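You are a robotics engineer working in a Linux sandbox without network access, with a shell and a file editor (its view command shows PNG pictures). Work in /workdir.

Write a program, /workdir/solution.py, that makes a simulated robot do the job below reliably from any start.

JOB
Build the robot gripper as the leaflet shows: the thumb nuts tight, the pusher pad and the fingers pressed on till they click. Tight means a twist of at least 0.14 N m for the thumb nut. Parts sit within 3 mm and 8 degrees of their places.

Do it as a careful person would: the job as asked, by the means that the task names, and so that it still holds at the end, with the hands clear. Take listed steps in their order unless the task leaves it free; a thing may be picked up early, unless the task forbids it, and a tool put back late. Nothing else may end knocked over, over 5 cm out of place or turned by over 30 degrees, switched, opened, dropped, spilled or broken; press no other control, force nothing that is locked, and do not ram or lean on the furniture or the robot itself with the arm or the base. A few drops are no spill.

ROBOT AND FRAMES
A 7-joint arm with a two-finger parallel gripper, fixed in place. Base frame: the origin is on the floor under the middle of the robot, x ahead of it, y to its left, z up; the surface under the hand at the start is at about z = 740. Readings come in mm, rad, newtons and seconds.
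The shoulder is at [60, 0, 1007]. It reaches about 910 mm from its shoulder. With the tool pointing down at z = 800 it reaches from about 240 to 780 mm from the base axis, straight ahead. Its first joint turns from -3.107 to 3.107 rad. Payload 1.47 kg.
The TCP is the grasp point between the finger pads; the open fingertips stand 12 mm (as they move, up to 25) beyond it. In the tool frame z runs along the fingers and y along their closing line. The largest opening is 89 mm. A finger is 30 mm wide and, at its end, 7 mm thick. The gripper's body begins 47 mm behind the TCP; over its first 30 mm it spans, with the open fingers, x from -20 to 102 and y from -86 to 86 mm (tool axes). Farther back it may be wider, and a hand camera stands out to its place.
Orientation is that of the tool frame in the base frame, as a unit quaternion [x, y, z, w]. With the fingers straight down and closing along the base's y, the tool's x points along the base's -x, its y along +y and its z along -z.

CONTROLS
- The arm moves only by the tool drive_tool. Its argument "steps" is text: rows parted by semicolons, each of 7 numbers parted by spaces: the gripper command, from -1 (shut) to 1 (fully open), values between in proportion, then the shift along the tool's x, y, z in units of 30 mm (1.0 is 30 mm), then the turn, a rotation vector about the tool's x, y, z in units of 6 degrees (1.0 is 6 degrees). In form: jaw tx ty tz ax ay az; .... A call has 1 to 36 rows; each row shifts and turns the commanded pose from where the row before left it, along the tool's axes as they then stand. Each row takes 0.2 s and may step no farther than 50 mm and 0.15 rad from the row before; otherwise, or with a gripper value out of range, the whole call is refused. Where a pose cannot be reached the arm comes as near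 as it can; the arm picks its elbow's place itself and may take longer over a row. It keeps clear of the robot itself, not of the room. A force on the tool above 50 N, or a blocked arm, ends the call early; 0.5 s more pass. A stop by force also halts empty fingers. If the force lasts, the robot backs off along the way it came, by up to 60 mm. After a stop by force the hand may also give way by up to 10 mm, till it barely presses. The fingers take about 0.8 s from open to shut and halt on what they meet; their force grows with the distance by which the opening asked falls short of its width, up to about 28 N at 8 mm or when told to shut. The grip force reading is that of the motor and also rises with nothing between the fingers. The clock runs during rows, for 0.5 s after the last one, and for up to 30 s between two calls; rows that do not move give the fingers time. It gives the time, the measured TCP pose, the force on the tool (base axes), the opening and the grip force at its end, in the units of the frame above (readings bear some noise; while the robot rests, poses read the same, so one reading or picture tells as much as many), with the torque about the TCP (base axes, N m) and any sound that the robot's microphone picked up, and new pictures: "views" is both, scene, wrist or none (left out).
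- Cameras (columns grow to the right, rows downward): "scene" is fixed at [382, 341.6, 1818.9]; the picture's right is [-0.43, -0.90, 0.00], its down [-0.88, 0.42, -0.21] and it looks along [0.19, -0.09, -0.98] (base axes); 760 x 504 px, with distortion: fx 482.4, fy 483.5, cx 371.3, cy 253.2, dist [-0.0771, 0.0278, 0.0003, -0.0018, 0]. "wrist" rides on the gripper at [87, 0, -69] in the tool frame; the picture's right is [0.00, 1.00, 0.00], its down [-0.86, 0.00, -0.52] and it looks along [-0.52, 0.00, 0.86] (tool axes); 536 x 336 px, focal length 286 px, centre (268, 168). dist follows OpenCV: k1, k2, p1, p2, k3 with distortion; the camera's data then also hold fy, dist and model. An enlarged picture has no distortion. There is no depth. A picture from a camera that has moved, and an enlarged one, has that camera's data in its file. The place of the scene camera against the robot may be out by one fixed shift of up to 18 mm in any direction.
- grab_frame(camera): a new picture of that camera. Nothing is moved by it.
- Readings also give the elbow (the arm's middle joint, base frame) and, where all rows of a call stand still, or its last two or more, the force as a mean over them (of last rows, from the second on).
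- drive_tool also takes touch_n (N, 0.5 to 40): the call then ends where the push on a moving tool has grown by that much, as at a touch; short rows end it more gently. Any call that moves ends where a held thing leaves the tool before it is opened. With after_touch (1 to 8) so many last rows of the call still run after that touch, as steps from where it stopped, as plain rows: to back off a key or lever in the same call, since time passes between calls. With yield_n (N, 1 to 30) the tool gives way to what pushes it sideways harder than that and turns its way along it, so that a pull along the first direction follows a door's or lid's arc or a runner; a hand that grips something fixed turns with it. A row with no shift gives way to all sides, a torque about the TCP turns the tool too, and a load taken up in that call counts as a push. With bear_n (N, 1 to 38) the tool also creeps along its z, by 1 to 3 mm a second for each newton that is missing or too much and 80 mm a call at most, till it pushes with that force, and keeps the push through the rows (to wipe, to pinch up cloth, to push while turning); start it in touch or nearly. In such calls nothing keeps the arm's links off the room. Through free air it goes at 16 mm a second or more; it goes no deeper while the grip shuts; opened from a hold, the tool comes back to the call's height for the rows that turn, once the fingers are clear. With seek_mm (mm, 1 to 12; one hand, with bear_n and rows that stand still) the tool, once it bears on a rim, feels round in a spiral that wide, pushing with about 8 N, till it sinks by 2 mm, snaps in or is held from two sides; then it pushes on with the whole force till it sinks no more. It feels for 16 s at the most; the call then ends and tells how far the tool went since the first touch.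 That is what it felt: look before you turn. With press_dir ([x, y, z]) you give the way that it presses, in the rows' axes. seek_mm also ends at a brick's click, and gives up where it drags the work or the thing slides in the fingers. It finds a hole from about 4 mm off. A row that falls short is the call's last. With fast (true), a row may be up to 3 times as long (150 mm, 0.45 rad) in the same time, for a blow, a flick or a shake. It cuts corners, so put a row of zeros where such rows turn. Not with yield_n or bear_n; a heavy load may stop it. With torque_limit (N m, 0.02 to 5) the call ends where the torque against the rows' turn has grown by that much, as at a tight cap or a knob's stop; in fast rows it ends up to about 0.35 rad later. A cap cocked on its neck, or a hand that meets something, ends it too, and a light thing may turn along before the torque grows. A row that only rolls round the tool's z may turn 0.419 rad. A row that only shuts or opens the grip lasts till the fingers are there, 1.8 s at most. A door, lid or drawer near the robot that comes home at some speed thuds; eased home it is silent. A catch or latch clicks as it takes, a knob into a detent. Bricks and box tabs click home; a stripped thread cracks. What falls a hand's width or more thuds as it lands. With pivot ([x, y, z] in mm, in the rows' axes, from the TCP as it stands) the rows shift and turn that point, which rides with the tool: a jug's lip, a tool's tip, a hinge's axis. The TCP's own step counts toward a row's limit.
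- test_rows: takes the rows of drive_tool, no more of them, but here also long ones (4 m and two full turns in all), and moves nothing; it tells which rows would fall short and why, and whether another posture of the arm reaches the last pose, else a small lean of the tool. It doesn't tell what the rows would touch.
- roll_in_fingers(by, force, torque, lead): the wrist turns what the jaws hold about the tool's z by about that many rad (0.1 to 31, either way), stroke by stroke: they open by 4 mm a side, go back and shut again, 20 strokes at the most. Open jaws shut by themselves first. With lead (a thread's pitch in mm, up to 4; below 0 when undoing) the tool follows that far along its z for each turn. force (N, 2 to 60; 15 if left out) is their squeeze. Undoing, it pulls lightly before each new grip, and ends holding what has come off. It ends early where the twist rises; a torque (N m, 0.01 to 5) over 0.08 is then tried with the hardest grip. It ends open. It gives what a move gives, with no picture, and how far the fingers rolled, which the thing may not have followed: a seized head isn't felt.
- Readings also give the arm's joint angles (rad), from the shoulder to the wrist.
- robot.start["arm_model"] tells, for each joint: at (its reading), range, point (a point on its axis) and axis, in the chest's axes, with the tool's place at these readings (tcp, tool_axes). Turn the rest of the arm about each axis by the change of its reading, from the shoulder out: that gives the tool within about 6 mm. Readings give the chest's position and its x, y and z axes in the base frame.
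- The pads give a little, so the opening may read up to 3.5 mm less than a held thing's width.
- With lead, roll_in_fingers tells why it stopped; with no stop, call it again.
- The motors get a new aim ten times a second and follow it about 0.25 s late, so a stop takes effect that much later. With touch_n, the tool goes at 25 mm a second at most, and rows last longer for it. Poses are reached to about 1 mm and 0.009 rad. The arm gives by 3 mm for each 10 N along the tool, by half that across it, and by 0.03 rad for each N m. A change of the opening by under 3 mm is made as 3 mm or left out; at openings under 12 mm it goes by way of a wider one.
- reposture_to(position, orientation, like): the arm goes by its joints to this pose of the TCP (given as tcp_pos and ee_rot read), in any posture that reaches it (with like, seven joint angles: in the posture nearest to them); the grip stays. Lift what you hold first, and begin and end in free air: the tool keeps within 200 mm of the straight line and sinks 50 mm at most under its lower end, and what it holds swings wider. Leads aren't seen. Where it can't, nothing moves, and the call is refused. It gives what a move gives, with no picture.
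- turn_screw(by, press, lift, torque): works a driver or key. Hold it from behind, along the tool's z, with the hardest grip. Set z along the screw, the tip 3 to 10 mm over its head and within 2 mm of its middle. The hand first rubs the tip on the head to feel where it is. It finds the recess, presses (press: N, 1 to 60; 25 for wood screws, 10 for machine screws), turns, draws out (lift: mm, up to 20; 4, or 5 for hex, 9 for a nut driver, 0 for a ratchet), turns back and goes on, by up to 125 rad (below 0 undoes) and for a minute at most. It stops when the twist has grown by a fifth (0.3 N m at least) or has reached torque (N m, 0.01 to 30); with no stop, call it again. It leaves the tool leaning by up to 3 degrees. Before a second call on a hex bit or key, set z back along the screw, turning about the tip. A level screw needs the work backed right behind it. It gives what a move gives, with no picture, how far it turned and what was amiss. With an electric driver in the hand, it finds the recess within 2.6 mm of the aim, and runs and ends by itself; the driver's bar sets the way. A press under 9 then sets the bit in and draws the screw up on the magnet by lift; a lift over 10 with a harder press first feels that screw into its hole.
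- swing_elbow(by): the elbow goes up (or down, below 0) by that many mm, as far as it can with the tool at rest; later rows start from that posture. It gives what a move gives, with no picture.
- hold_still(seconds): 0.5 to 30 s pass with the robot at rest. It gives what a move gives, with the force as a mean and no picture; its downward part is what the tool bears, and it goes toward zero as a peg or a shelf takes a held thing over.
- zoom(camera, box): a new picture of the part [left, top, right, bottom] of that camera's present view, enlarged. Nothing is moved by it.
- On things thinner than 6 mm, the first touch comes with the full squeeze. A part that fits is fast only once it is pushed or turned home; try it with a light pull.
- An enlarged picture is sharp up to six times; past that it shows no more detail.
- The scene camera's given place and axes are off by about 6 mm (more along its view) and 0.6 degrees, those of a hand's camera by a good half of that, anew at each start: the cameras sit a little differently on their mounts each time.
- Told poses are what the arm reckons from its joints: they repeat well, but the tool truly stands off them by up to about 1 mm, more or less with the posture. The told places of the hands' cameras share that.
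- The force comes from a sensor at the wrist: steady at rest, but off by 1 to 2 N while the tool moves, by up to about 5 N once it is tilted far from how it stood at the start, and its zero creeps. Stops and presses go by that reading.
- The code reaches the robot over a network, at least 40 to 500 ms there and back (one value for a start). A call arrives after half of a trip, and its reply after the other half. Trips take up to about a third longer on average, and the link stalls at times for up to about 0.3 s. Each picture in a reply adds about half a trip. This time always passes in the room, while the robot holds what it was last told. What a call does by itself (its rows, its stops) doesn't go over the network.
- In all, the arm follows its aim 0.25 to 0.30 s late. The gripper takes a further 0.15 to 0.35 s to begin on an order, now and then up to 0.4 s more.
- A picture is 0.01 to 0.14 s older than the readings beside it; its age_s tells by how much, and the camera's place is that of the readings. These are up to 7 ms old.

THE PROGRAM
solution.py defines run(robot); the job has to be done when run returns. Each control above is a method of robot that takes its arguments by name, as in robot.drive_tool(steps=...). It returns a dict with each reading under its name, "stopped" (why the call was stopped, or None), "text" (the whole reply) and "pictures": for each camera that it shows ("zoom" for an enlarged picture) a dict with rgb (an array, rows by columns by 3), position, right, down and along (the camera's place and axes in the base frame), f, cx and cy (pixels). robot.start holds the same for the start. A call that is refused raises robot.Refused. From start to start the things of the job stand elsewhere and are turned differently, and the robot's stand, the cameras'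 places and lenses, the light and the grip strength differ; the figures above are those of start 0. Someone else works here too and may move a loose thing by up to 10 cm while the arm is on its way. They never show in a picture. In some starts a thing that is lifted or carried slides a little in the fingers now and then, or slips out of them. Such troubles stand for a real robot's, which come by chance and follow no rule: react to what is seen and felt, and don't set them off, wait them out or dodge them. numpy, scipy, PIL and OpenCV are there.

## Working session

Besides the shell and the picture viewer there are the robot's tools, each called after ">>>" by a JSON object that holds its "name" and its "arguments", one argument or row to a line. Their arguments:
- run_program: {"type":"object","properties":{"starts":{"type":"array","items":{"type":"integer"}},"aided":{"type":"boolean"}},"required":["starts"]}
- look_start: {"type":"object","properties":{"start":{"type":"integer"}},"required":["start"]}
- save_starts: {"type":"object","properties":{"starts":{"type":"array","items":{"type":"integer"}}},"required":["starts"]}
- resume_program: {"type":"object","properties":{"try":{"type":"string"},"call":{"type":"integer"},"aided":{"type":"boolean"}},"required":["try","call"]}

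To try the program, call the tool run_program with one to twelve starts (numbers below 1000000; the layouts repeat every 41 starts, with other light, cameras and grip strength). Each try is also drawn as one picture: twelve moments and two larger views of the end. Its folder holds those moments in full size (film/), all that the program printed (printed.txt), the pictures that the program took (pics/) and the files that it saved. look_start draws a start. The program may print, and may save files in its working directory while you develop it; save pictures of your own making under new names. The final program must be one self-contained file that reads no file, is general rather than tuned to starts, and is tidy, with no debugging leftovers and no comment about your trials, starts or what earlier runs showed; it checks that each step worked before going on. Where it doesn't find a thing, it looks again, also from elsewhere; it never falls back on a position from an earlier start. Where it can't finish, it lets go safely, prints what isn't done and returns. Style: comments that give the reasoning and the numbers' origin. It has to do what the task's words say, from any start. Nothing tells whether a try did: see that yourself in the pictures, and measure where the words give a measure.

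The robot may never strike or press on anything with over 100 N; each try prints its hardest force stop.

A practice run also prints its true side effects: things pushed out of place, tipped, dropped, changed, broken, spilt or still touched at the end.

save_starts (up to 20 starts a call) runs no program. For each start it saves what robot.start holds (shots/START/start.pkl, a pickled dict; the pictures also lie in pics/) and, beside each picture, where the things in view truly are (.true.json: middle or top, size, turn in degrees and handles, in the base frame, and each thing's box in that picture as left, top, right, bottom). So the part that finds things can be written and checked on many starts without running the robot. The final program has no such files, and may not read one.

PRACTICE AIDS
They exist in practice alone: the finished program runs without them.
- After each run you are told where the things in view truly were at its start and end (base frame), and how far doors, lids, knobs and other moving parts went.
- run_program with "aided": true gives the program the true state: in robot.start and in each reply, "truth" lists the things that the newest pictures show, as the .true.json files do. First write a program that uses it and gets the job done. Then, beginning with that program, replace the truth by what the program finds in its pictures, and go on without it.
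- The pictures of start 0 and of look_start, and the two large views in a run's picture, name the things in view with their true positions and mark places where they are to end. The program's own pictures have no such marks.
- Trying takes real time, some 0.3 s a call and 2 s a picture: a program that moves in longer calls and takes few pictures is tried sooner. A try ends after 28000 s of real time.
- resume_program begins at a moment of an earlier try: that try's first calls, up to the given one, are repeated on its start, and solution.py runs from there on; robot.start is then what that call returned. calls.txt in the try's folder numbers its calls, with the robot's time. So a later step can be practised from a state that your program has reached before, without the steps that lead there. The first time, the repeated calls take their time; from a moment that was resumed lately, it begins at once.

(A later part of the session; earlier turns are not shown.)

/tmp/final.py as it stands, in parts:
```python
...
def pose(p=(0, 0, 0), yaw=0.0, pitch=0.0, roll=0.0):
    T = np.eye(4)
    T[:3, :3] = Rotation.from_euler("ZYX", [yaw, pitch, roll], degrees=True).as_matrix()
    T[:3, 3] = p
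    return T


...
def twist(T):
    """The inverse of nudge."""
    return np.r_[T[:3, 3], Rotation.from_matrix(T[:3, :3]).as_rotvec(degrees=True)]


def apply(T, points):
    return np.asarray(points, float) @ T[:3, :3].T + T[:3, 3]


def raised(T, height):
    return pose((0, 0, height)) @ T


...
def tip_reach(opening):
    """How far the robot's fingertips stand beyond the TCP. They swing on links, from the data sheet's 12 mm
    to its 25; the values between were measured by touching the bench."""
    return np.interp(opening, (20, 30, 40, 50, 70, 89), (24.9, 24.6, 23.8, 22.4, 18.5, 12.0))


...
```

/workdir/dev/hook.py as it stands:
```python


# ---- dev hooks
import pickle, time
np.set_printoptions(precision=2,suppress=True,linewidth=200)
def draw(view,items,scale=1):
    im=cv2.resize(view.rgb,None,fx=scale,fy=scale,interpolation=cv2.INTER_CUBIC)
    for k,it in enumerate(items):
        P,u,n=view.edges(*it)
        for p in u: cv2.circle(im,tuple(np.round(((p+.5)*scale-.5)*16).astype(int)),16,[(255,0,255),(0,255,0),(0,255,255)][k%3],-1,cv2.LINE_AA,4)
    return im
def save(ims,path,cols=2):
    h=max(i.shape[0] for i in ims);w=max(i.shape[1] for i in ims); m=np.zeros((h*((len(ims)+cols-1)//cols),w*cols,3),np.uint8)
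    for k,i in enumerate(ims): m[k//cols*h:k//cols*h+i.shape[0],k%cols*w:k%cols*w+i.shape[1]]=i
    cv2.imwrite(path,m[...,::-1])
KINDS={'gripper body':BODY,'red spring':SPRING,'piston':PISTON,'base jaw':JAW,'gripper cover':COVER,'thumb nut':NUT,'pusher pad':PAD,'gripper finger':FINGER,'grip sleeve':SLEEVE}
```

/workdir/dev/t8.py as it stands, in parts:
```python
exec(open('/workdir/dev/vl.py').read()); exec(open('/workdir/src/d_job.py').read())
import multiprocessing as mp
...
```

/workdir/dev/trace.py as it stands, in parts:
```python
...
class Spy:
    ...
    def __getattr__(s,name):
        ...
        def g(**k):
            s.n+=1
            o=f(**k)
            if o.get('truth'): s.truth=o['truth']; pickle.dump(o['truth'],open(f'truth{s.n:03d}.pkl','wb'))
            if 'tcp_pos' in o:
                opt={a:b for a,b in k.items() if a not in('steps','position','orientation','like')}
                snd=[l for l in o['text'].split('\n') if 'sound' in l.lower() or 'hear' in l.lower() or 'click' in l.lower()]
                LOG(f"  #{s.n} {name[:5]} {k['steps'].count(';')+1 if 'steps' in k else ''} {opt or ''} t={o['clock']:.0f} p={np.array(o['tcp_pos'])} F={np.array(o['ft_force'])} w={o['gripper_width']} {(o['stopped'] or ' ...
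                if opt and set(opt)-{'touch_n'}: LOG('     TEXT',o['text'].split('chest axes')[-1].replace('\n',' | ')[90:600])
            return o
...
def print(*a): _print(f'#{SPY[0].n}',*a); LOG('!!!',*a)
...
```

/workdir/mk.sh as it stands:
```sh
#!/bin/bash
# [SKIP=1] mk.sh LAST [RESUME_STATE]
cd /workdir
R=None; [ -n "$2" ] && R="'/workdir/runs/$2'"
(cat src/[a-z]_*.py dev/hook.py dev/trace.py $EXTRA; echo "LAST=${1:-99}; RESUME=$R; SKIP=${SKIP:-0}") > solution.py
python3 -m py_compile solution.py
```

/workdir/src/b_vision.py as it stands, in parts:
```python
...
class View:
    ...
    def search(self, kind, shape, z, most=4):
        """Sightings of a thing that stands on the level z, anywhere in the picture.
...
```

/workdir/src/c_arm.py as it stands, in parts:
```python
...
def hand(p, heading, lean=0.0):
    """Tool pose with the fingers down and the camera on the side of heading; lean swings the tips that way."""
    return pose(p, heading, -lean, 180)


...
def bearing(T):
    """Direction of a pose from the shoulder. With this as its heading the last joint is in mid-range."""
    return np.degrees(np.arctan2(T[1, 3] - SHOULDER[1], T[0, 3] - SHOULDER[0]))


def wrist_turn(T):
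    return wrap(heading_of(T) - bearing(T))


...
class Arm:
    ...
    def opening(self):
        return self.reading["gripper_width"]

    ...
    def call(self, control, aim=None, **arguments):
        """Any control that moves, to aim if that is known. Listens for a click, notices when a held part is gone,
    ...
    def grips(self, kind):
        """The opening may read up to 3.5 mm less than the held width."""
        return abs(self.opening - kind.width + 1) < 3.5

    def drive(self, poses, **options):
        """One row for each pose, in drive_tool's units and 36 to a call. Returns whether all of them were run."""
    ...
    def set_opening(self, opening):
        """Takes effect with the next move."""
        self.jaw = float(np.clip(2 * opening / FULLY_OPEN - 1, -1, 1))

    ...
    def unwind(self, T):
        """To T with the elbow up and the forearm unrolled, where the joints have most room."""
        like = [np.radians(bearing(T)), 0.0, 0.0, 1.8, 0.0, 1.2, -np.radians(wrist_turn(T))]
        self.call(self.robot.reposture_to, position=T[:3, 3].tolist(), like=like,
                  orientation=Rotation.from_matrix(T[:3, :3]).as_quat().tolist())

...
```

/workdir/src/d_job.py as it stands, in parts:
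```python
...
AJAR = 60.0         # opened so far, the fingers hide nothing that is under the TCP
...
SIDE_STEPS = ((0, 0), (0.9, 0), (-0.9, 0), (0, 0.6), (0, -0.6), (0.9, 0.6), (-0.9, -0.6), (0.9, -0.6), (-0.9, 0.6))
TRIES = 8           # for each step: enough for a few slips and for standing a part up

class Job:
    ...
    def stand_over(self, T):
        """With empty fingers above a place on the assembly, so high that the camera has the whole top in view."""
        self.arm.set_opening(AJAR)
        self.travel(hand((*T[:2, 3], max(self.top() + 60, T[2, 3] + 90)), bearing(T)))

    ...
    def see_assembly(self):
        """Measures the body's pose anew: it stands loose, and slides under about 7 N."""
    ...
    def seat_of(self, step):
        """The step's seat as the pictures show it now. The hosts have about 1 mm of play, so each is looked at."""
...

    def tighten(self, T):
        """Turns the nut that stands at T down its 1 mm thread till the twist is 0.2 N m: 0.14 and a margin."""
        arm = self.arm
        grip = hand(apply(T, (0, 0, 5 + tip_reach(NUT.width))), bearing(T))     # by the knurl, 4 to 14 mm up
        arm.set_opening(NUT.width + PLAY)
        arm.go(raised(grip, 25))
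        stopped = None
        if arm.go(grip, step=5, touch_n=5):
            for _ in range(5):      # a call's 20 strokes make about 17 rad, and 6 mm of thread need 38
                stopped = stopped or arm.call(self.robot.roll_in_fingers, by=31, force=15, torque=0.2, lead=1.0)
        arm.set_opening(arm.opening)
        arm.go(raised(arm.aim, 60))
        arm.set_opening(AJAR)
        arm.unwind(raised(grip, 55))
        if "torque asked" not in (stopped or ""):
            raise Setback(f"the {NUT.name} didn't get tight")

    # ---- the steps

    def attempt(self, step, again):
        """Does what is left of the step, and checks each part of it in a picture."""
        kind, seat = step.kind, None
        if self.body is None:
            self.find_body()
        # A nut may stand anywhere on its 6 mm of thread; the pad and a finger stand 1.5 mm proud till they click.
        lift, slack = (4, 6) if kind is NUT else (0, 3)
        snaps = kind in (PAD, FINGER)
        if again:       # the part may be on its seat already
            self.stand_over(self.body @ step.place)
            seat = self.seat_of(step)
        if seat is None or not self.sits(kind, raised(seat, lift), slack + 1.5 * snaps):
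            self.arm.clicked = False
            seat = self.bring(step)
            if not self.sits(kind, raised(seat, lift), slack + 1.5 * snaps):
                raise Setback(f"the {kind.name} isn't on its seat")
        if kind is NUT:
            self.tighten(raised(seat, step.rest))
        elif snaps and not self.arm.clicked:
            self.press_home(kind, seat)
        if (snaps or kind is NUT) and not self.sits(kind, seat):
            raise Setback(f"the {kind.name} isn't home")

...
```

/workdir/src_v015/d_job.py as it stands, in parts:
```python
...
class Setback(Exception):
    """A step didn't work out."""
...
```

>>> {"name": "resume_program", "arguments": {
  "try": "032_start52",
  "call": 196
}}

```text
start 52: the program ran to its end; ended at 804 s after 33 calls; force stops 0; side effects: none; picture: runs/040_start52/film.png
truly, at the start (base frame, mm): gripper body middle [483.0, -10.0, 780.0], turned 137.0 degrees; red spring middle [628.0, 236.0, 777.0], turned -81.0 degrees; piston middle [549.0, 224.0, 796.0], turned -81.0 degrees; base jaw middle [419.0, 387.0, 779.0], turned -81.0 degrees; grip sleeve middle [505.0, -241.0, 770.0], turned -75.0 degrees; base jaw middle [431.0, 303.0, 779.0], turned -81.0 degrees; grip sleeve middle [527.0, -323.0, 770.0], turned -75.0 degrees; base jaw middle [444.0, 219.0, 779.0], turned -81.0 degrees; grip sleeve middle [549.0, -406.0, 770.0], turned -75.0 degrees; gripper cover middle [558.0, 367.0, 770.0], turned -81.0 degrees; gripper finger middle [428.0, -262.0, 778.0], turned -75.0 degrees; thumb nut middle [583.0, -221.0, 767.0], turned -75.0 degrees; gripper finger middle [450.0, -344.0, 778.0], turned -75.0 degrees; thumb nut middle [604.0, -303.0, 767.0], turned -75.0 degrees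; gripper finger middle [471.0, -426.0, 778.0], turned -75.0 degrees; thumb nut middle [626.0, -385.0, 767.0], turned -75.0 degrees
truly, at the end (base frame, mm): gripper body middle [482.0, -10.0, 780.0], turned 138.0 degrees; piston middle [482.0, -10.0, 802.0], turned -178.0 degrees; base jaw middle [517.0, -18.0, 807.0], turned -12.0 degrees; grip sleeve middle [505.0, -241.0, 770.0], turned -75.0 degrees; base jaw middle [458.0, -36.0, 807.0], turned -132.0 degrees; grip sleeve middle [527.0, -323.0, 770.0], turned -75.0 degrees; base jaw middle [472.0, 24.0, 807.0], turned 108.0 degrees; grip sleeve middle [549.0, -406.0, 770.0], turned -75.0 degrees; gripper cover middle [482.0, -10.0, 814.0], turned -102.0 degrees; gripper finger middle [428.0, -262.0, 778.0], turned -75.0 degrees; thumb nut middle [496.0, -53.0, 819.0], turned -151.0 degrees; gripper finger middle [450.0, -344.0, 778.0], turned -75.0 degrees; thumb nut middle [513.0, 23.0, 819.0], turned -22.0 degrees; gripper finger middle [471.0, -426.0, 778.0], turned -75.0 degrees; thumb nut middle [438.0, 0.0, 819.0], turned -81.0 degrees; pusher pad middle [495.0, 267.0, 768.0], turned -81.0 degrees
back 676.6 [437.6, -0.3, 845.1] [0.4, 0.2, 0.5] 0.0 24.7 0.1 -2.185  []
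fwd 767.9 [438.3, 0.0, 844.9] [2.1, 3.9, 0.5] 0.02 18.5 28.2 2.229  []
fwd 777.0 [438.2, 0.0, 845.0] [0.7, 0.4, 0.7] -0.08 19.7 27.4 0.321 stopped in row 22: the torque grew by the amount a []
3deg 777.8 [438.2, 0.0, 844.9] [0.4, 0.0, 0.7] 0.14 19.9 27.7 0.37  []
3deg 778.7 [438.1, 0.0, 844.9] [0.2, 0.3, 0.7] 0.17 19.9 28.0 0.417  []
3deg 779.6 [438.1, 0.1, 844.9] [0.1, -0.3, 0.7] 0.09 19.9 27.4 0.476  []
3deg 780.5 [438.1, 0.1, 844.9] [0.2, 0.3, 0.6] 0.09 19.9 28.2 0.527  []
3deg 781.4 [438.1, 0.1, 844.9] [0.5, 0.4, 0.6] 0.08 19.9 27.8 0.581  []
3deg 782.3 [438.1, 0.1, 844.9] [0.3, 0.6, 0.5] 0.09 19.7 28.2 0.634  []
3deg 783.1 [438.1, 0.1, 844.9] [0.3, 0.4, 0.6] 0.03 19.7 27.8 0.684  []
3deg 784.0 [438.1, 0.1, 844.8] [0.1, 0.5, 0.9] -0.01 19.7 27.9 0.733  []
3deg 784.9 [438.1, 0.2, 844.8] [0.4, 0.5, 0.5] -0.04 19.2 27.7 0.792  []
3deg 785.7 [438.1, 0.2, 844.8] [0.4, 0.1, 0.8] -0.06 18.7 28.4 0.841  []
3deg 786.6 [438.0, 0.3, 844.8] [0.4, 0.4, 0.8] 0.11 18.5 28.2 0.888  []
3deg 787.5 [438.0, 0.4, 844.8] [0.7, 0.2, 0.7] 0.14 18.7 28.1 0.941  []
still 790.1 [438.0, 0.4, 844.8] [0.9, 0.5, 0.6] 0.06 18.7 28.4 0.942  []
open 791.9 [438.0, 0.4, 844.8] [0.2, 0.2, 0.7] -0.01 24.7 0.1 0.942  []
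roll 804.0 [438.2, 0.1, 844.7] [0.4, 0.4, 0.8] 0.01 28.8 0.0 1.018 the twist at the wrist rose to the torque asked fo ['fingers rolled: 0.017']
```

```bash
cd /workdir && cp -r src src_v032 && python3 - <<'EOF'
import re
p='src/d_job.py'; s=open(p).read()
a=s.index('    def tighten(self, T):'); b=s.index('    # ---- the steps')
s=s[:a]+'''    def tighten(self, T):
        """Turns the nut down to its seat T and on till the twist is 0.2 N m: the job's 0.14 and a margin.

        roll_in_fingers opens so wide that the fingers' corners pass within 1 mm of the cover's boss, so it only
        gives the last twist. The 6 mm of thread before it take nine strokes of 250 degrees with a narrower opening."""
        arm, loose, tight = self.arm, NUT.width + 5.5, False
        # The fingertips stay at one height, 8 mm up, and the knurl (4 to 14 mm up) slides down between the pads.
        grip = hand(apply(T, (0, 0, 8 + tip_reach(NUT.width))), bearing(T))
        wound = grip @ pose(yaw=-125)
        arm.set_opening(loose)
        arm.go(raised(wound, 25))
        if arm.go(wound, step=5, touch_n=5):
            for _ in range(12):
                arm.grip(0)
                if not arm.grips(NUT):
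                    break
                if not arm.go(arm.aim @ pose(yaw=250), torque_limit=0.1):       # running free it takes 0.02 N m
                    stopped = arm.call(self.robot.roll_in_fingers, by=0.6, force=15, torque=0.2, lead=1.0)
                    if tight := "torque asked" in (stopped or ""):
                        break
                arm.grip(loose)
                arm.go(wound)
        arm.grip(loose)
        arm.go(raised(arm.aim, 60))
        arm.set_opening(AJAR)
        arm.unwind(raised(grip, 58))
        if not tight:
            raise Setback(f"the {NUT.name} didn't get tight")

'''+s[b:]
s=s.replace('''        if again:       # the part may be on its seat already
            self.stand_over(self.body @ step.place)
            seat = self.seat_of(step)
''','''        if again:       # the part may be on its seat already, where it hides its host
            self.stand_over(self.body @ step.place)
            self.see_assembly()
            seat = self.body @ step.place
''')
s=s.replace("self.tighten(raised(seat, step.rest))","self.tighten(seat)")
open(p,'w').write(s)
EOF
grep -n "=== step" runs/032_start52/trace.txt | head -12; ./mk.sh 9 032_start52/state06.pkl; awk 'length>120' src/*.py
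```

```text
1:=== step 0 spring at call 0 real 0
41:=== step 1 piston at call 47 real 119
60:=== step 2 jaw at call 63 real 172
80:=== step 3 jaw at call 79 real 283
100:=== step 4 jaw at call 95 real 329
120:=== step 5 cover at call 111 real 374
139:=== step 6 thumb nut at call 127 real 427
170:=== step 7 thumb nut at call 152 real 838
201:=== step 8 thumb nut at call 177 real 1191
276:=== step 9 pusher pad at call 249 real 1884
337:=== step 10 finger at call 312 real 2049
364:=== step 11 finger at call 335 real 2148
```

>>> {"name": "resume_program", "arguments": {
  "try": "032_start52",
  "call": 127
}}

```text
start 52: the program ran to its end; ended at 947 s after 202 calls; force stops 0; side effects: none; picture: runs/041_start52/film.png
truly, at the start (base frame, mm): gripper body middle [483.0, -10.0, 780.0], turned 137.0 degrees; red spring middle [628.0, 236.0, 777.0], turned -81.0 degrees; piston middle [549.0, 224.0, 796.0], turned -81.0 degrees; base jaw middle [419.0, 387.0, 779.0], turned -81.0 degrees; grip sleeve middle [505.0, -241.0, 770.0], turned -75.0 degrees; base jaw middle [431.0, 303.0, 779.0], turned -81.0 degrees; grip sleeve middle [527.0, -323.0, 770.0], turned -75.0 degrees; base jaw middle [444.0, 219.0, 779.0], turned -81.0 degrees; grip sleeve middle [549.0, -406.0, 770.0], turned -75.0 degrees; gripper cover middle [558.0, 367.0, 770.0], turned -81.0 degrees; gripper finger middle [428.0, -262.0, 778.0], turned -75.0 degrees; thumb nut middle [583.0, -221.0, 767.0], turned -75.0 degrees; gripper finger middle [450.0, -344.0, 778.0], turned -75.0 degrees; thumb nut middle [604.0, -303.0, 767.0], turned -75.0 degrees; gripper finger middle [471.0, -426.0, 778.0], turned -75.0 degrees; thumb nut middle [626.0, -385.0, 767.0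], turned -75.0 degrees
truly, at the end (base frame, mm): gripper body middle [482.0, -10.0, 780.0], turned 137.0 degrees; base jaw middle [517.0, -18.0, 807.0], turned -12.0 degrees; grip sleeve middle [505.0, -241.0, 770.0], turned -75.0 degrees; base jaw middle [458.0, -37.0, 807.0], turned -133.0 degrees; base jaw middle [471.0, 24.0, 807.0], turned 107.0 degrees; grip sleeve middle [549.0, -406.0, 770.0], turned -75.0 degrees; gripper cover middle [482.0, -10.0, 814.0], turned -103.0 degrees; thumb nut middle [495.0, -53.0, 819.0], turned -147.0 degrees; thumb nut middle [512.0, 23.0, 819.0], turned -19.0 degrees; gripper finger middle [471.0, -426.0, 778.0], turned -75.0 degrees; thumb nut middle [438.0, -1.0, 819.0], turned -73.0 degrees; pusher pad middle [482.0, -10.0, 837.0], turned 174.0 degrees; gripper fittings board middle [527.0, -323.0, 750.0], turned -75.0 degrees; robot gripper leaflet middle [855.0, 52.0, 873.0], turned -80.0 degrees; gripper parts board middle [520.0, 316.0, 755.0], turned -81.0 degrees
#328 The gripper is built.
```

```bash
cd /workdir && awk '/=== step 8/,/=== step 9/' runs/041_start52/trace.txt | cut -c1-190 | tail -52; grep -E "roll_|=== step|torque grew|END" runs/041_start52/trace.txt | cut -c1-170
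```

```text
  #261 drive 21  t=716 p=[437.2  -0.8 868.7] F=[0.3 0.1 0.7] w=24.7  
  #262 drive 7 {'touch_n': 5} t=718 p=[437.7  -0.3 844.5] F=[0.5 0.2 0.6] w=24.7  
  #263 drive 1  t=719 p=[437.9  -0.1 844.6] F=[1.6 1.  0.7] w=19.9  
  #264 drive 36 {'torque_limit': 0.1} t=728 p=[438.2  -0.6 843.9] F=[1.7 0.  0.7] w=19.9  
     TEXT 
  #265 drive 1  t=730 p=[437.8  -0.  844.6] F=[0.4 0.1 0.6] w=25.7  
  #266 drive 36  t=738 p=[437.8  -0.1 844.5] F=[0.4 0.2 0.6] w=25.7  
  #267 drive 1  t=740 p=[437.8  -0.  844.5] F=[0.4 0.4 0.7] w=18.5  
  #268 drive 36 {'torque_limit': 0.1} t=748 p=[437.9  -0.8 843.8] F=[ 0.5 -2.  -1.4] w=18.5  
     TEXT 
  #269 drive 1  t=750 p=[437.7   0.1 844.4] F=[0.3 0.2 0.6] w=24.7  
  #270 drive 36  t=758 p=[437.6  -0.2 844.3] F=[0.3 0.1 0.7] w=24.7  
  #271 drive 1  t=759 p=[437.9  -0.  844.4] F=[0.4 0.1 0.7] w=19.9  
  #272 drive 36 {'torque_limit': 0.1} t=768 p=[437.8  -0.5 843.9] F=[ 1.5  0.3 -1.5] w=19.9  
     TEXT 
  #273 drive 1  t=770 p=[437.6  -0.  844.4] F=[0.3 0.1 0.7] w=24.7  
  #274 drive 36  t=778 p=[437.9  -0.  844.3] F=[0.3 0.2 0.7] w=24.7  
  #275 drive 1  t=780 p=[437.9  -0.  844.3] F=[0.1 0.2 0.9] w=18.5  
  #276 drive 36 {'torque_limit': 0.1} t=788 p=[437.9  -0.7 843.7] F=[1.3 0.4 0.6] w=18.5  
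     TEXT 
  #277 drive 1  t=791 p=[437.7  -0.1 844.4] F=[0.3 0.2 0.7] w=24.7  
  #278 drive 36  t=799 p=[437.8  -0.3 844.5] F=[0.2 0.2 0.7] w=24.7  
  #279 drive 1  t=800 p=[437.8  -0.2 844.5] F=[0.3 0.3 0.7] w=19.9  
  #280 drive 36 {'torque_limit': 0.1} t=809 p=[437.9  -0.8 843.9] F=[1.6 0.2 0.6] w=19.9  
     TEXT 
  #281 drive 1  t=811 p=[437.5  -0.  844.5] F=[0.4 0.1 0.7] w=24.7  
  #282 drive 36  t=819 p=[437.8  -0.6 844.5] F=[0.3 0.2 0.5] w=24.7  
  #283 drive 1  t=821 p=[438.   -0.5 844.5] F=[0.6 0.6 0.8] w=18.5  
  #284 drive 36 {'torque_limit': 0.1} t=829 p=[438.1  -0.4 843.9] F=[0.5 0.  0.5] w=18.5  
     TEXT 
  #285 drive 1  t=831 p=[438.2  -0.4 845. ] F=[0.2 0.1 0.7] w=24.7  
  #286 drive 36  t=839 p=[438.1  -0.2 845. ] F=[0.2 0.3 0.6] w=24.7  
  #287 drive 1  t=840 p=[437.9  -0.3 845. ] F=[-0.2 -0.2  0.9] w=19.9  
  #288 drive 36 {'torque_limit': 0.1} t=848 p=[438.   -0.5 844.2] F=[0.4 0.  0.6] w=19.9  
     TEXT 
  #289 drive 1  t=850 p=[438.   -0.5 844.2] F=[0.3 0.3 0.6] w=24.7  
  #290 drive 36  t=857 p=[437.6   0.2 844.5] F=[0.3 0.1 0.6] w=24.7  
  #291 drive 1  t=859 p=[437.6   0.2 844.5] F=[0.3 0.3 1. ] w=18.5  
  #292 drive 36 {'torque_limit': 0.1} t=866 p=[437.8  -0.6 844.1] F=[ 0.4 -2.9  0.6] w=18.5  
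     TEXT 
  #293 drive 1  t=868 p=[438.1   0.  845. ] F=[0.1 0.1 0.6] w=24.7  
  #294 drive 36  t=876 p=[437.6   0.  845. ] F=[0.1 0.2 0.5] w=24.7  
  #295 drive 1  t=877 p=[437.5   0.3 844.8] F=[0.  0.1 0.5] w=19.9  
  #296 drive 36 {'torque_limit': 0.1} t=883 p=[437.8  -0.1 844.3] F=[0.  0.6 0.7] w=19.9 stopped in row 27: the torque grew by the amount asked 
     TEXT  by the amount asked; the commanded pose is now the measured one
  #297 roll_  {'by': 0.6, 'force': 15, 'torque': 0.2, 'lead': 1.0} t=896 p=[437.9  -0.7 844.4] F=[0.4 0.1 0.7] w=30.7 the twist at the wrist rose to the torque asked for 
     TEXT  | stopped: the twist at the wrist rose to the torque asked for
  #298 drive 1  t=897 p=[437.9  -0.7 844.4] F=[0.4 0.3 0.7] w=24.7  
  #299 drive 4  t=899 p=[437.4  -0.1 904.5] F=[0.2 0.2 0.5] w=24.7  
  #300 repos   t=901 p=[437.5  -0.4 902.4] F=[0.2 0.3 0.6] w=24.7  
  v018 thumb nut sup=0.71 at=[438.56  -0.72 812.85] yaw=-12.4 d=[ 0.85 -0.15  0.9   0.    0.    0.  ] px/mm=9.2
=== step 9 pusher pad at call 301 real 1466
=== step 6 thumb nut at call 127 real 282
  #180 drive 36 {'torque_limit': 0.1} t=460 p=[495.9 -53.3 845. ] F=[-0.2  0.5  0.7] w=18.5 stopped in row 27: the torque grew by the amount asked 
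  #181 roll_  {'by': 0.6, 'force': 15, 'torque': 0.2, 'lead': 1.0} t=471 p=[495.8 -53.1 845. ] F=[0.4 0.1 0.1] w=28.8 the twist at the wrist rose to the torque asked for 
=== step 7 thumb nut at call 185 real 693
  #238 drive 36 {'torque_limit': 0.1} t=666 p=[513.   22.7 844.6] F=[ 0.  -0.3  0.6] w=18.5 stopped in row 30: the torque grew by the amount asked 
  #239 roll_  {'by': 0.6, 'force': 15, 'torque': 0.2, 'lead': 1.0} t=678 p=[513.   22.5 844.6] F=[0.5 0.2 0.6] w=28.8 the twist at the wrist rose to the torque asked for 
=== step 8 thumb nut at call 243 real 1081
  #296 drive 36 {'torque_limit': 0.1} t=883 p=[437.8  -0.1 844.3] F=[0.  0.6 0.7] w=19.9 stopped in row 27: the torque grew by the amount asked 
  #297 roll_  {'by': 0.6, 'force': 15, 'torque': 0.2, 'lead': 1.0} t=896 p=[437.9  -0.7 844.4] F=[0.4 0.1 0.7] w=30.7 the twist at the wrist rose to the torque asked for 
=== step 9 pusher pad at call 301 real 1466
END real 1530
```

```bash
cd /workdir && cat > solution.py <<'EOF'
import numpy as np
def run(robot):
    def yaw(o):
        T=o['truth']; T=T if isinstance(T,list) else T.get('things',T)
        n=[t for t in T if t['name']=='thumb nut' and t['middle'][0]<450]; b=[t for t in T if t['name']=='gripper body']
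        return [[v for k,v in t.items() if 'turn' in k] for t in n+b]
    def show(tag,o): print(tag,o['ft_torque'][2],o['gripper_width'],round(np.degrees(o['joint angles'][6]),1),yaw(o))
    o=robot.drive_tool(steps=";".join([f"-1 0 0 0 0 0 1.225"]*22+["-1 0 0 0 0 0 0"]*2),views='wrist')
    print([t for t in o['truth'] if t['name']=='thumb nut'][:1])
    show('a',o)
    for k in range(24):
        o=robot.drive_tool(steps="-1 0 0 0 0 0 0.5",views='wrist'); show('3',o)
EOF
```

```text
(no output)
```

>>> {"name": "resume_program", "arguments": {
  "try": "041_start52",
  "call": 295,
  "aided": true
}}

```text
start 52: the program crashed; ended at 883 s after 1 calls; force stops 0; side effects: gripper nut is still touched; picture: runs/042_start52/film.png
truly, at the start (base frame, mm): gripper body middle [483.0, -10.0, 780.0], turned 137.0 degrees; red spring middle [628.0, 236.0, 777.0], turned -81.0 degrees; piston middle [549.0, 224.0, 796.0], turned -81.0 degrees; base jaw middle [419.0, 387.0, 779.0], turned -81.0 degrees; grip sleeve middle [505.0, -241.0, 770.0], turned -75.0 degrees; base jaw middle [431.0, 303.0, 779.0], turned -81.0 degrees; grip sleeve middle [527.0, -323.0, 770.0], turned -75.0 degrees; base jaw middle [444.0, 219.0, 779.0], turned -81.0 degrees; grip sleeve middle [549.0, -406.0, 770.0], turned -75.0 degrees; gripper cover middle [558.0, 367.0, 770.0], turned -81.0 degrees; gripper finger middle [428.0, -262.0, 778.0], turned -75.0 degrees; thumb nut middle [583.0, -221.0, 767.0], turned -75.0 degrees; gripper finger middle [450.0, -344.0, 778.0], turned -75.0 degrees; thumb nut middle [604.0, -303.0, 767.0], turned -75.0 degrees; gripper finger middle [471.0, -426.0, 778.0], turned -75.0 degrees; thumb nut middle [626.0,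 -385.0, 767.0], turned -75.0 degrees
truly, at the end (base frame, mm): gripper body middle [482.0, -10.0, 780.0], turned 137.0 degrees; piston middle [482.0, -10.0, 802.0], turned -178.0 degrees; base jaw middle [517.0, -18.0, 807.0], turned -12.0 degrees; grip sleeve middle [505.0, -241.0, 770.0], turned -75.0 degrees; base jaw middle [458.0, -37.0, 807.0], turned -133.0 degrees; grip sleeve middle [527.0, -323.0, 770.0], turned -75.0 degrees; base jaw middle [471.0, 24.0, 807.0], turned 107.0 degrees; grip sleeve middle [549.0, -406.0, 770.0], turned -75.0 degrees; gripper cover middle [482.0, -10.0, 814.0], turned -103.0 degrees; gripper finger middle [428.0, -262.0, 778.0], turned -75.0 degrees; thumb nut middle [495.0, -53.0, 819.0], turned -147.0 degrees; gripper finger middle [450.0, -344.0, 778.0], turned -75.0 degrees; thumb nut middle [512.0, 23.0, 819.0], turned -19.0 degrees; gripper finger middle [471.0, -426.0, 778.0], turned -75.0 degrees; thumb nut middle [438.0, -1.0, 819.0], turned -39.0 degrees; pusher pad middle [495.0, 267.0, 768.0], turned -81.0 degrees
[{'name': 'thumb nut', 'centre': [495.0, -53.0, 819.0], 'size': [20.0, 20.0, 14.0], 'yaw': -147.0, 'tilt': 0, 'foot_top_z': [812.0, 826.0]}]
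Traceback (most recent call last):
  File "solution.py", line 10, in run
    show('a',o)
    ~~~~^^^^^^^
  File "solution.py", line 7, in show
    def show(tag,o): print(tag,o['ft_torque'][2],o['gripper_width'],round(np.degrees(o['joint angles'][6]),1),yaw(o))
                                                                                                              ~~~^^^
  File "solution.py", line 5, in yaw
    n=[t for t in T if t['name']=='thumb nut' and t['middle'][0]<450]; b=[t for t in T if t['name']=='gripper body']
                                                  ~^^^^^^^^^^
KeyError: 'middle'
```

```bash
cd /workdir && sed -i "s/t\['middle'\]/t['centre']/; s/'turn' in k/k=='yaw'/; /^    print(\[t for/d" solution.py
```

```text
(no output)
```

>>> {"name": "resume_program", "arguments": {
  "try": "041_start52",
  "call": 295,
  "aided": true
}}

```text
start 52: the program ran to its end; ended at 905 s after 25 calls; force stops 0; side effects: gripper nut is still touched; picture: runs/043_start52/film.png
truly, at the start (base frame, mm): gripper body middle [483.0, -10.0, 780.0], turned 137.0 degrees; red spring middle [628.0, 236.0, 777.0], turned -81.0 degrees; piston middle [549.0, 224.0, 796.0], turned -81.0 degrees; base jaw middle [419.0, 387.0, 779.0], turned -81.0 degrees; grip sleeve middle [505.0, -241.0, 770.0], turned -75.0 degrees; base jaw middle [431.0, 303.0, 779.0], turned -81.0 degrees; grip sleeve middle [527.0, -323.0, 770.0], turned -75.0 degrees; base jaw middle [444.0, 219.0, 779.0], turned -81.0 degrees; grip sleeve middle [549.0, -406.0, 770.0], turned -75.0 degrees; gripper cover middle [558.0, 367.0, 770.0], turned -81.0 degrees; gripper finger middle [428.0, -262.0, 778.0], turned -75.0 degrees; thumb nut middle [583.0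, -221.0, 767.0], turned -75.0 degrees; gripper finger middle [450.0, -344.0, 778.0], turned -75.0 degrees; thumb nut middle [604.0, -303.0, 767.0], turned -75.0 degrees; gripper finger middle [471.0, -426.0, 778.0], turned -75.0 degrees; thumb nut middle [626.0, -385.0, 767.0], turned -75.0 degrees
truly, at the end (base frame, mm): gripper body middle [482.0, -10.0, 780.0], turned 137.0 degrees; piston middle [482.0, -10.0, 802.0], turned -178.0 degrees; base jaw middle [517.0, -18.0, 807.0], turned -12.0 degrees; grip sleeve middle [505.0, -241.0, 770.0], turned -75.0 degrees; base jaw middle [458.0, -37.0, 807.0], turned -133.0 degrees; grip sleeve middle [527.0, -323.0, 770.0], turned -75.0 degrees; base jaw middle [471.0, 24.0, 807.0], turned 107.0 degrees; grip sleeve middle [549.0, -406.0, 770.0], turned -75.0 degrees; gripper cover middle [482.0, -10.0, 814.0], turned -103.0 degrees; gripper finger middle [428.0, -262.0, 778.0], turned -75.0 degrees; thumb nut middle [495.0, -53.0, 819.0], turned -147.0 degrees; gripper finger middle [450.0, -344.0, 778.0], turned -75.0 degrees; thumb nut middle [512.0, 23.0, 819.0], turned -19.0 degrees; gripper finger middle [471.0, -426.0, 778.0], turned -75.0 degrees; thumb nut middle [438.0, -1.0, 819.0], turned -83.0 degrees; pusher pad middle [495.0, 267.0, 768.0], turned -81.0 degrees
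a 0.02 19.9 36.7 [[-39.0], [137.0]]
3 0.02 19.9 40.0 [[-42.0], [137.0]]
3 0.02 19.9 42.4 [[-45.0], [137.0]]
3 0.03 19.9 45.8 [[-48.0], [137.0]]
3 0.0 19.9 48.8 [[-51.0], [137.0]]
3 0.02 19.9 51.5 [[-54.0], [137.0]]
3 0.03 19.9 54.1 [[-57.0], [137.0]]
3 0.08 19.9 57.0 [[-60.0], [137.0]]
3 0.07 19.9 60.1 [[-62.0], [137.0]]
3 0.07 19.9 63.0 [[-64.0], [137.0]]
3 0.07 19.9 66.0 [[-65.0], [137.0]]
3 0.08 19.9 69.1 [[-65.0], [137.0]]
3 0.05 19.7 71.9 [[-65.0], [137.0]]
3 0.02 19.7 74.9 [[-65.0], [137.0]]
3 0.0 19.2 78.1 [[-65.0], [137.0]]
3 -0.01 19.2 81.0 [[-65.0], [137.0]]
3 -0.02 18.7 83.9 [[-65.0], [137.0]]
3 0.11 18.5 86.9 [[-65.0], [137.0]]
3 0.06 18.5 89.6 [[-67.0], [137.0]]
3 0.07 18.5 92.8 [[-70.0], [137.0]]
3 0.12 18.5 95.7 [[-73.0], [137.0]]
3 0.16 18.7 98.4 [[-75.0], [137.0]]
3 0.22 18.7 101.5 [[-78.0], [137.0]]
3 0.23 18.7 104.2 [[-80.0], [137.0]]
3 0.27 18.7 107.3 [[-82.0], [137.0]]
```

```bash
cd /workdir && python3 - <<'EOF'
p='src/d_job.py'; s=open(p).read()
a=s.index('    def tighten(self, T):'); b=s.index('    # ---- the steps')
s=s[:a]+'''    def stroke(self):
        """Turns the nut between the fingers by up to 250 degrees. Returns the most twist that it bore at rest."""
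        arm, twists = self.arm, [0.0]
        unloaded = arm.reading["ft_torque"][2]
        arm.grip(0)
        if arm.grips(NUT) and not arm.go(arm.aim @ pose(yaw=250), torque_limit=0.1):    # running free takes 0.02 N m
            # In motion the twist reads too high, so the rest goes by steps of 3 degrees, each 0.04 N m at most.
            # The pads may first slide round the knurl by 45 degrees till they bite.
            while twists[-1] < SNUG and len(twists) < 30 and wrist_turn(arm.aim) > -155:
                arm.drive([arm.aim @ pose(yaw=3)])
                twists.append(arm.reading["ft_torque"][2] - unloaded)
        return max(twists)

    def tighten(self, T):
        """Turns the nut down to its seat T; its 6 mm of thread take nine strokes. Between them the fingers open
        less than roll_in_fingers would open them, as their corners then brush the cover's boss."""
        arm, loose, most = self.arm, NUT.width + 5.5, 0.0
        # The fingertips stay at one height, 8 mm up, and the knurl (4 to 14 mm up) slides down between the pads.
        grip = hand(apply(T, (0, 0, 8 + tip_reach(NUT.width))), bearing(T))
        wound = grip @ pose(yaw=-125)
        arm.set_opening(loose)
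        arm.go(raised(wound, 25))
        if arm.go(wound, step=5, touch_n=5):
            for _ in range(12):
                most = max(most, self.stroke())
                arm.grip(loose)
                if most >= SNUG:
                    break
                arm.go(wound)
        arm.go(raised(arm.aim, 60))
        arm.set_opening(AJAR)
        arm.unwind(raised(grip, 58))
        if most < TIGHT:
            raise Setback(f"the {NUT.name} didn't get tight")

'''+s[b:]
s=s.replace('''TRIES = 8 ''','''# The job asks for a twist of 0.14 N m, and the reading is good to 0.015. A nut is turned till it reads SNUG;
# where the pads slide before that, TIGHT will do.
TIGHT, SNUG = 0.17, 0.21
TRIES = 8 ''')
open(p,'w').write(s)
p='dev/trace.py'; s=open(p).read()
s=s.replace(''' w={o['gripper_width']} ''',''' w={o['gripper_width']} M={o['ft_torque'][2]} G={o['finger_force']} ''')
s=s.replace("if opt and set(opt)-{'touch_n'}","if opt and set(opt)-{'touch_n','torque_limit'}")
open(p,'w').write(s)
EOF
./mk.sh 8 032_start52/state06.pkl; awk 'length>120' src/*.py
```

```text
(no output)
```

>>> {"name": "resume_program", "arguments": {
  "try": "032_start52",
  "call": 127
}}

```text
start 52: the program ran to its end; ended at 888 s after 200 calls; force stops 0; side effects: none; picture: runs/044_start52/film.png
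truly, at the start (base frame, mm): gripper body middle [483.0, -10.0, 780.0], turned 137.0 degrees; red spring middle [628.0, 236.0, 777.0], turned -81.0 degrees; piston middle [549.0, 224.0, 796.0], turned -81.0 degrees; base jaw middle [419.0, 387.0, 779.0], turned -81.0 degrees; grip sleeve middle [505.0, -241.0, 770.0], turned -75.0 degrees; base jaw middle [431.0, 303.0, 779.0], turned -81.0 degrees; grip sleeve middle [527.0, -323.0, 770.0], turned -75.0 degrees; base jaw middle [444.0, 219.0, 779.0], turned -81.0 degrees; grip sleeve middle [549.0, -406.0, 770.0], turned -75.0 degrees; gripper cover middle [558.0, 367.0, 770.0], turned -81.0 degrees; gripper finger middle [428.0, -262.0, 778.0], turned -75.0 degrees; thumb nut middle [583.0, -221.0, 767.0], turned -75.0 degrees; gripper finger middle [450.0, -344.0, 778.0], turned -75.0 degrees; thumb nut middle [604.0, -303.0, 767.0], turned -75.0 degrees; gripper finger middle [471.0, -426.0, 778.0], turned -75.0 degrees; thumb nut middle [626.0, -385.0, 767.0], turned -75.0 degrees
truly, at the end (base frame, mm): gripper body middle [482.0, -10.0, 780.0], turned 137.0 degrees; piston middle [482.0, -10.0, 802.0], turned -178.0 degrees; base jaw middle [517.0, -18.0, 807.0], turned -12.0 degrees; grip sleeve middle [505.0, -241.0, 770.0], turned -75.0 degrees; base jaw middle [458.0, -37.0, 807.0], turned -133.0 degrees; base jaw middle [472.0, 24.0, 807.0], turned 107.0 degrees; grip sleeve middle [549.0, -406.0, 770.0], turned -75.0 degrees; gripper cover middle [482.0, -10.0, 814.0], turned -103.0 degrees; gripper finger middle [428.0, -262.0, 778.0], turned -75.0 degrees; thumb nut middle [495.0, -53.0, 819.0], turned -160.0 degrees; thumb nut middle [513.0, 23.0, 819.0], turned -25.0 degrees; gripper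 finger middle [471.0, -426.0, 778.0], turned -75.0 degrees; thumb nut middle [438.0, 0.0, 819.0], turned -83.0 degrees; pusher pad middle [495.0, 267.0, 768.0], turned -81.0 degrees; gripper parts board middle [520.0, 316.0, 755.0], turned -81.0 degrees; gripper fittings board middle [527.0, -323.0, 750.0], turned -75.0 degrees
#326 The gripper is built.
```

```bash
cd /workdir && cat > dev/nut.py <<'EOF'
import sys,re
for r in sys.argv[1:]:
    L=open(r+'/trace.txt').read().split('\n'); print(r)
    i=0;n=0
    while i<len(L):
        if 'torque_limit' in L[i]:
            n+=1
            if 'stopped' in L[i] or 'short' in L[i]:
                g=re.search(r'G=(\S+)',L[i])[1]; out=[]
                j=i
                while j<len(L) and (m:=re.search(r'w=(\S+) M=(\S+)',L[j])) and float(m[1])<22: out.append(m[2].replace('0.','.')); j+=1
                print(f'  stroke {n} G={g}',' '.join(out), '' if 'torque grew' in L[i] else L[i][-100:])
        if '=== step' in L[i]: n=0
        i+=1
EOF
python3 dev/nut.py runs/044_start52
```

```text
runs/044_start52
  stroke 9 G=27.7 -.03 .11 .09 .09 .16 .23 
  stroke 9 G=27.9 -.05 .08 .11 .1 .16 .21 .22 
  stroke 9 G=27.7 -.06 .05 .1 .07 .07 .06 -.03 -.01 -.06 .05 .12 .1 .11 .17 .2 .21 .19 .28 
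```

```bash
cd /workdir && ./mk.sh 99 && cp -r src src_v044
```

```text
(no output)
```

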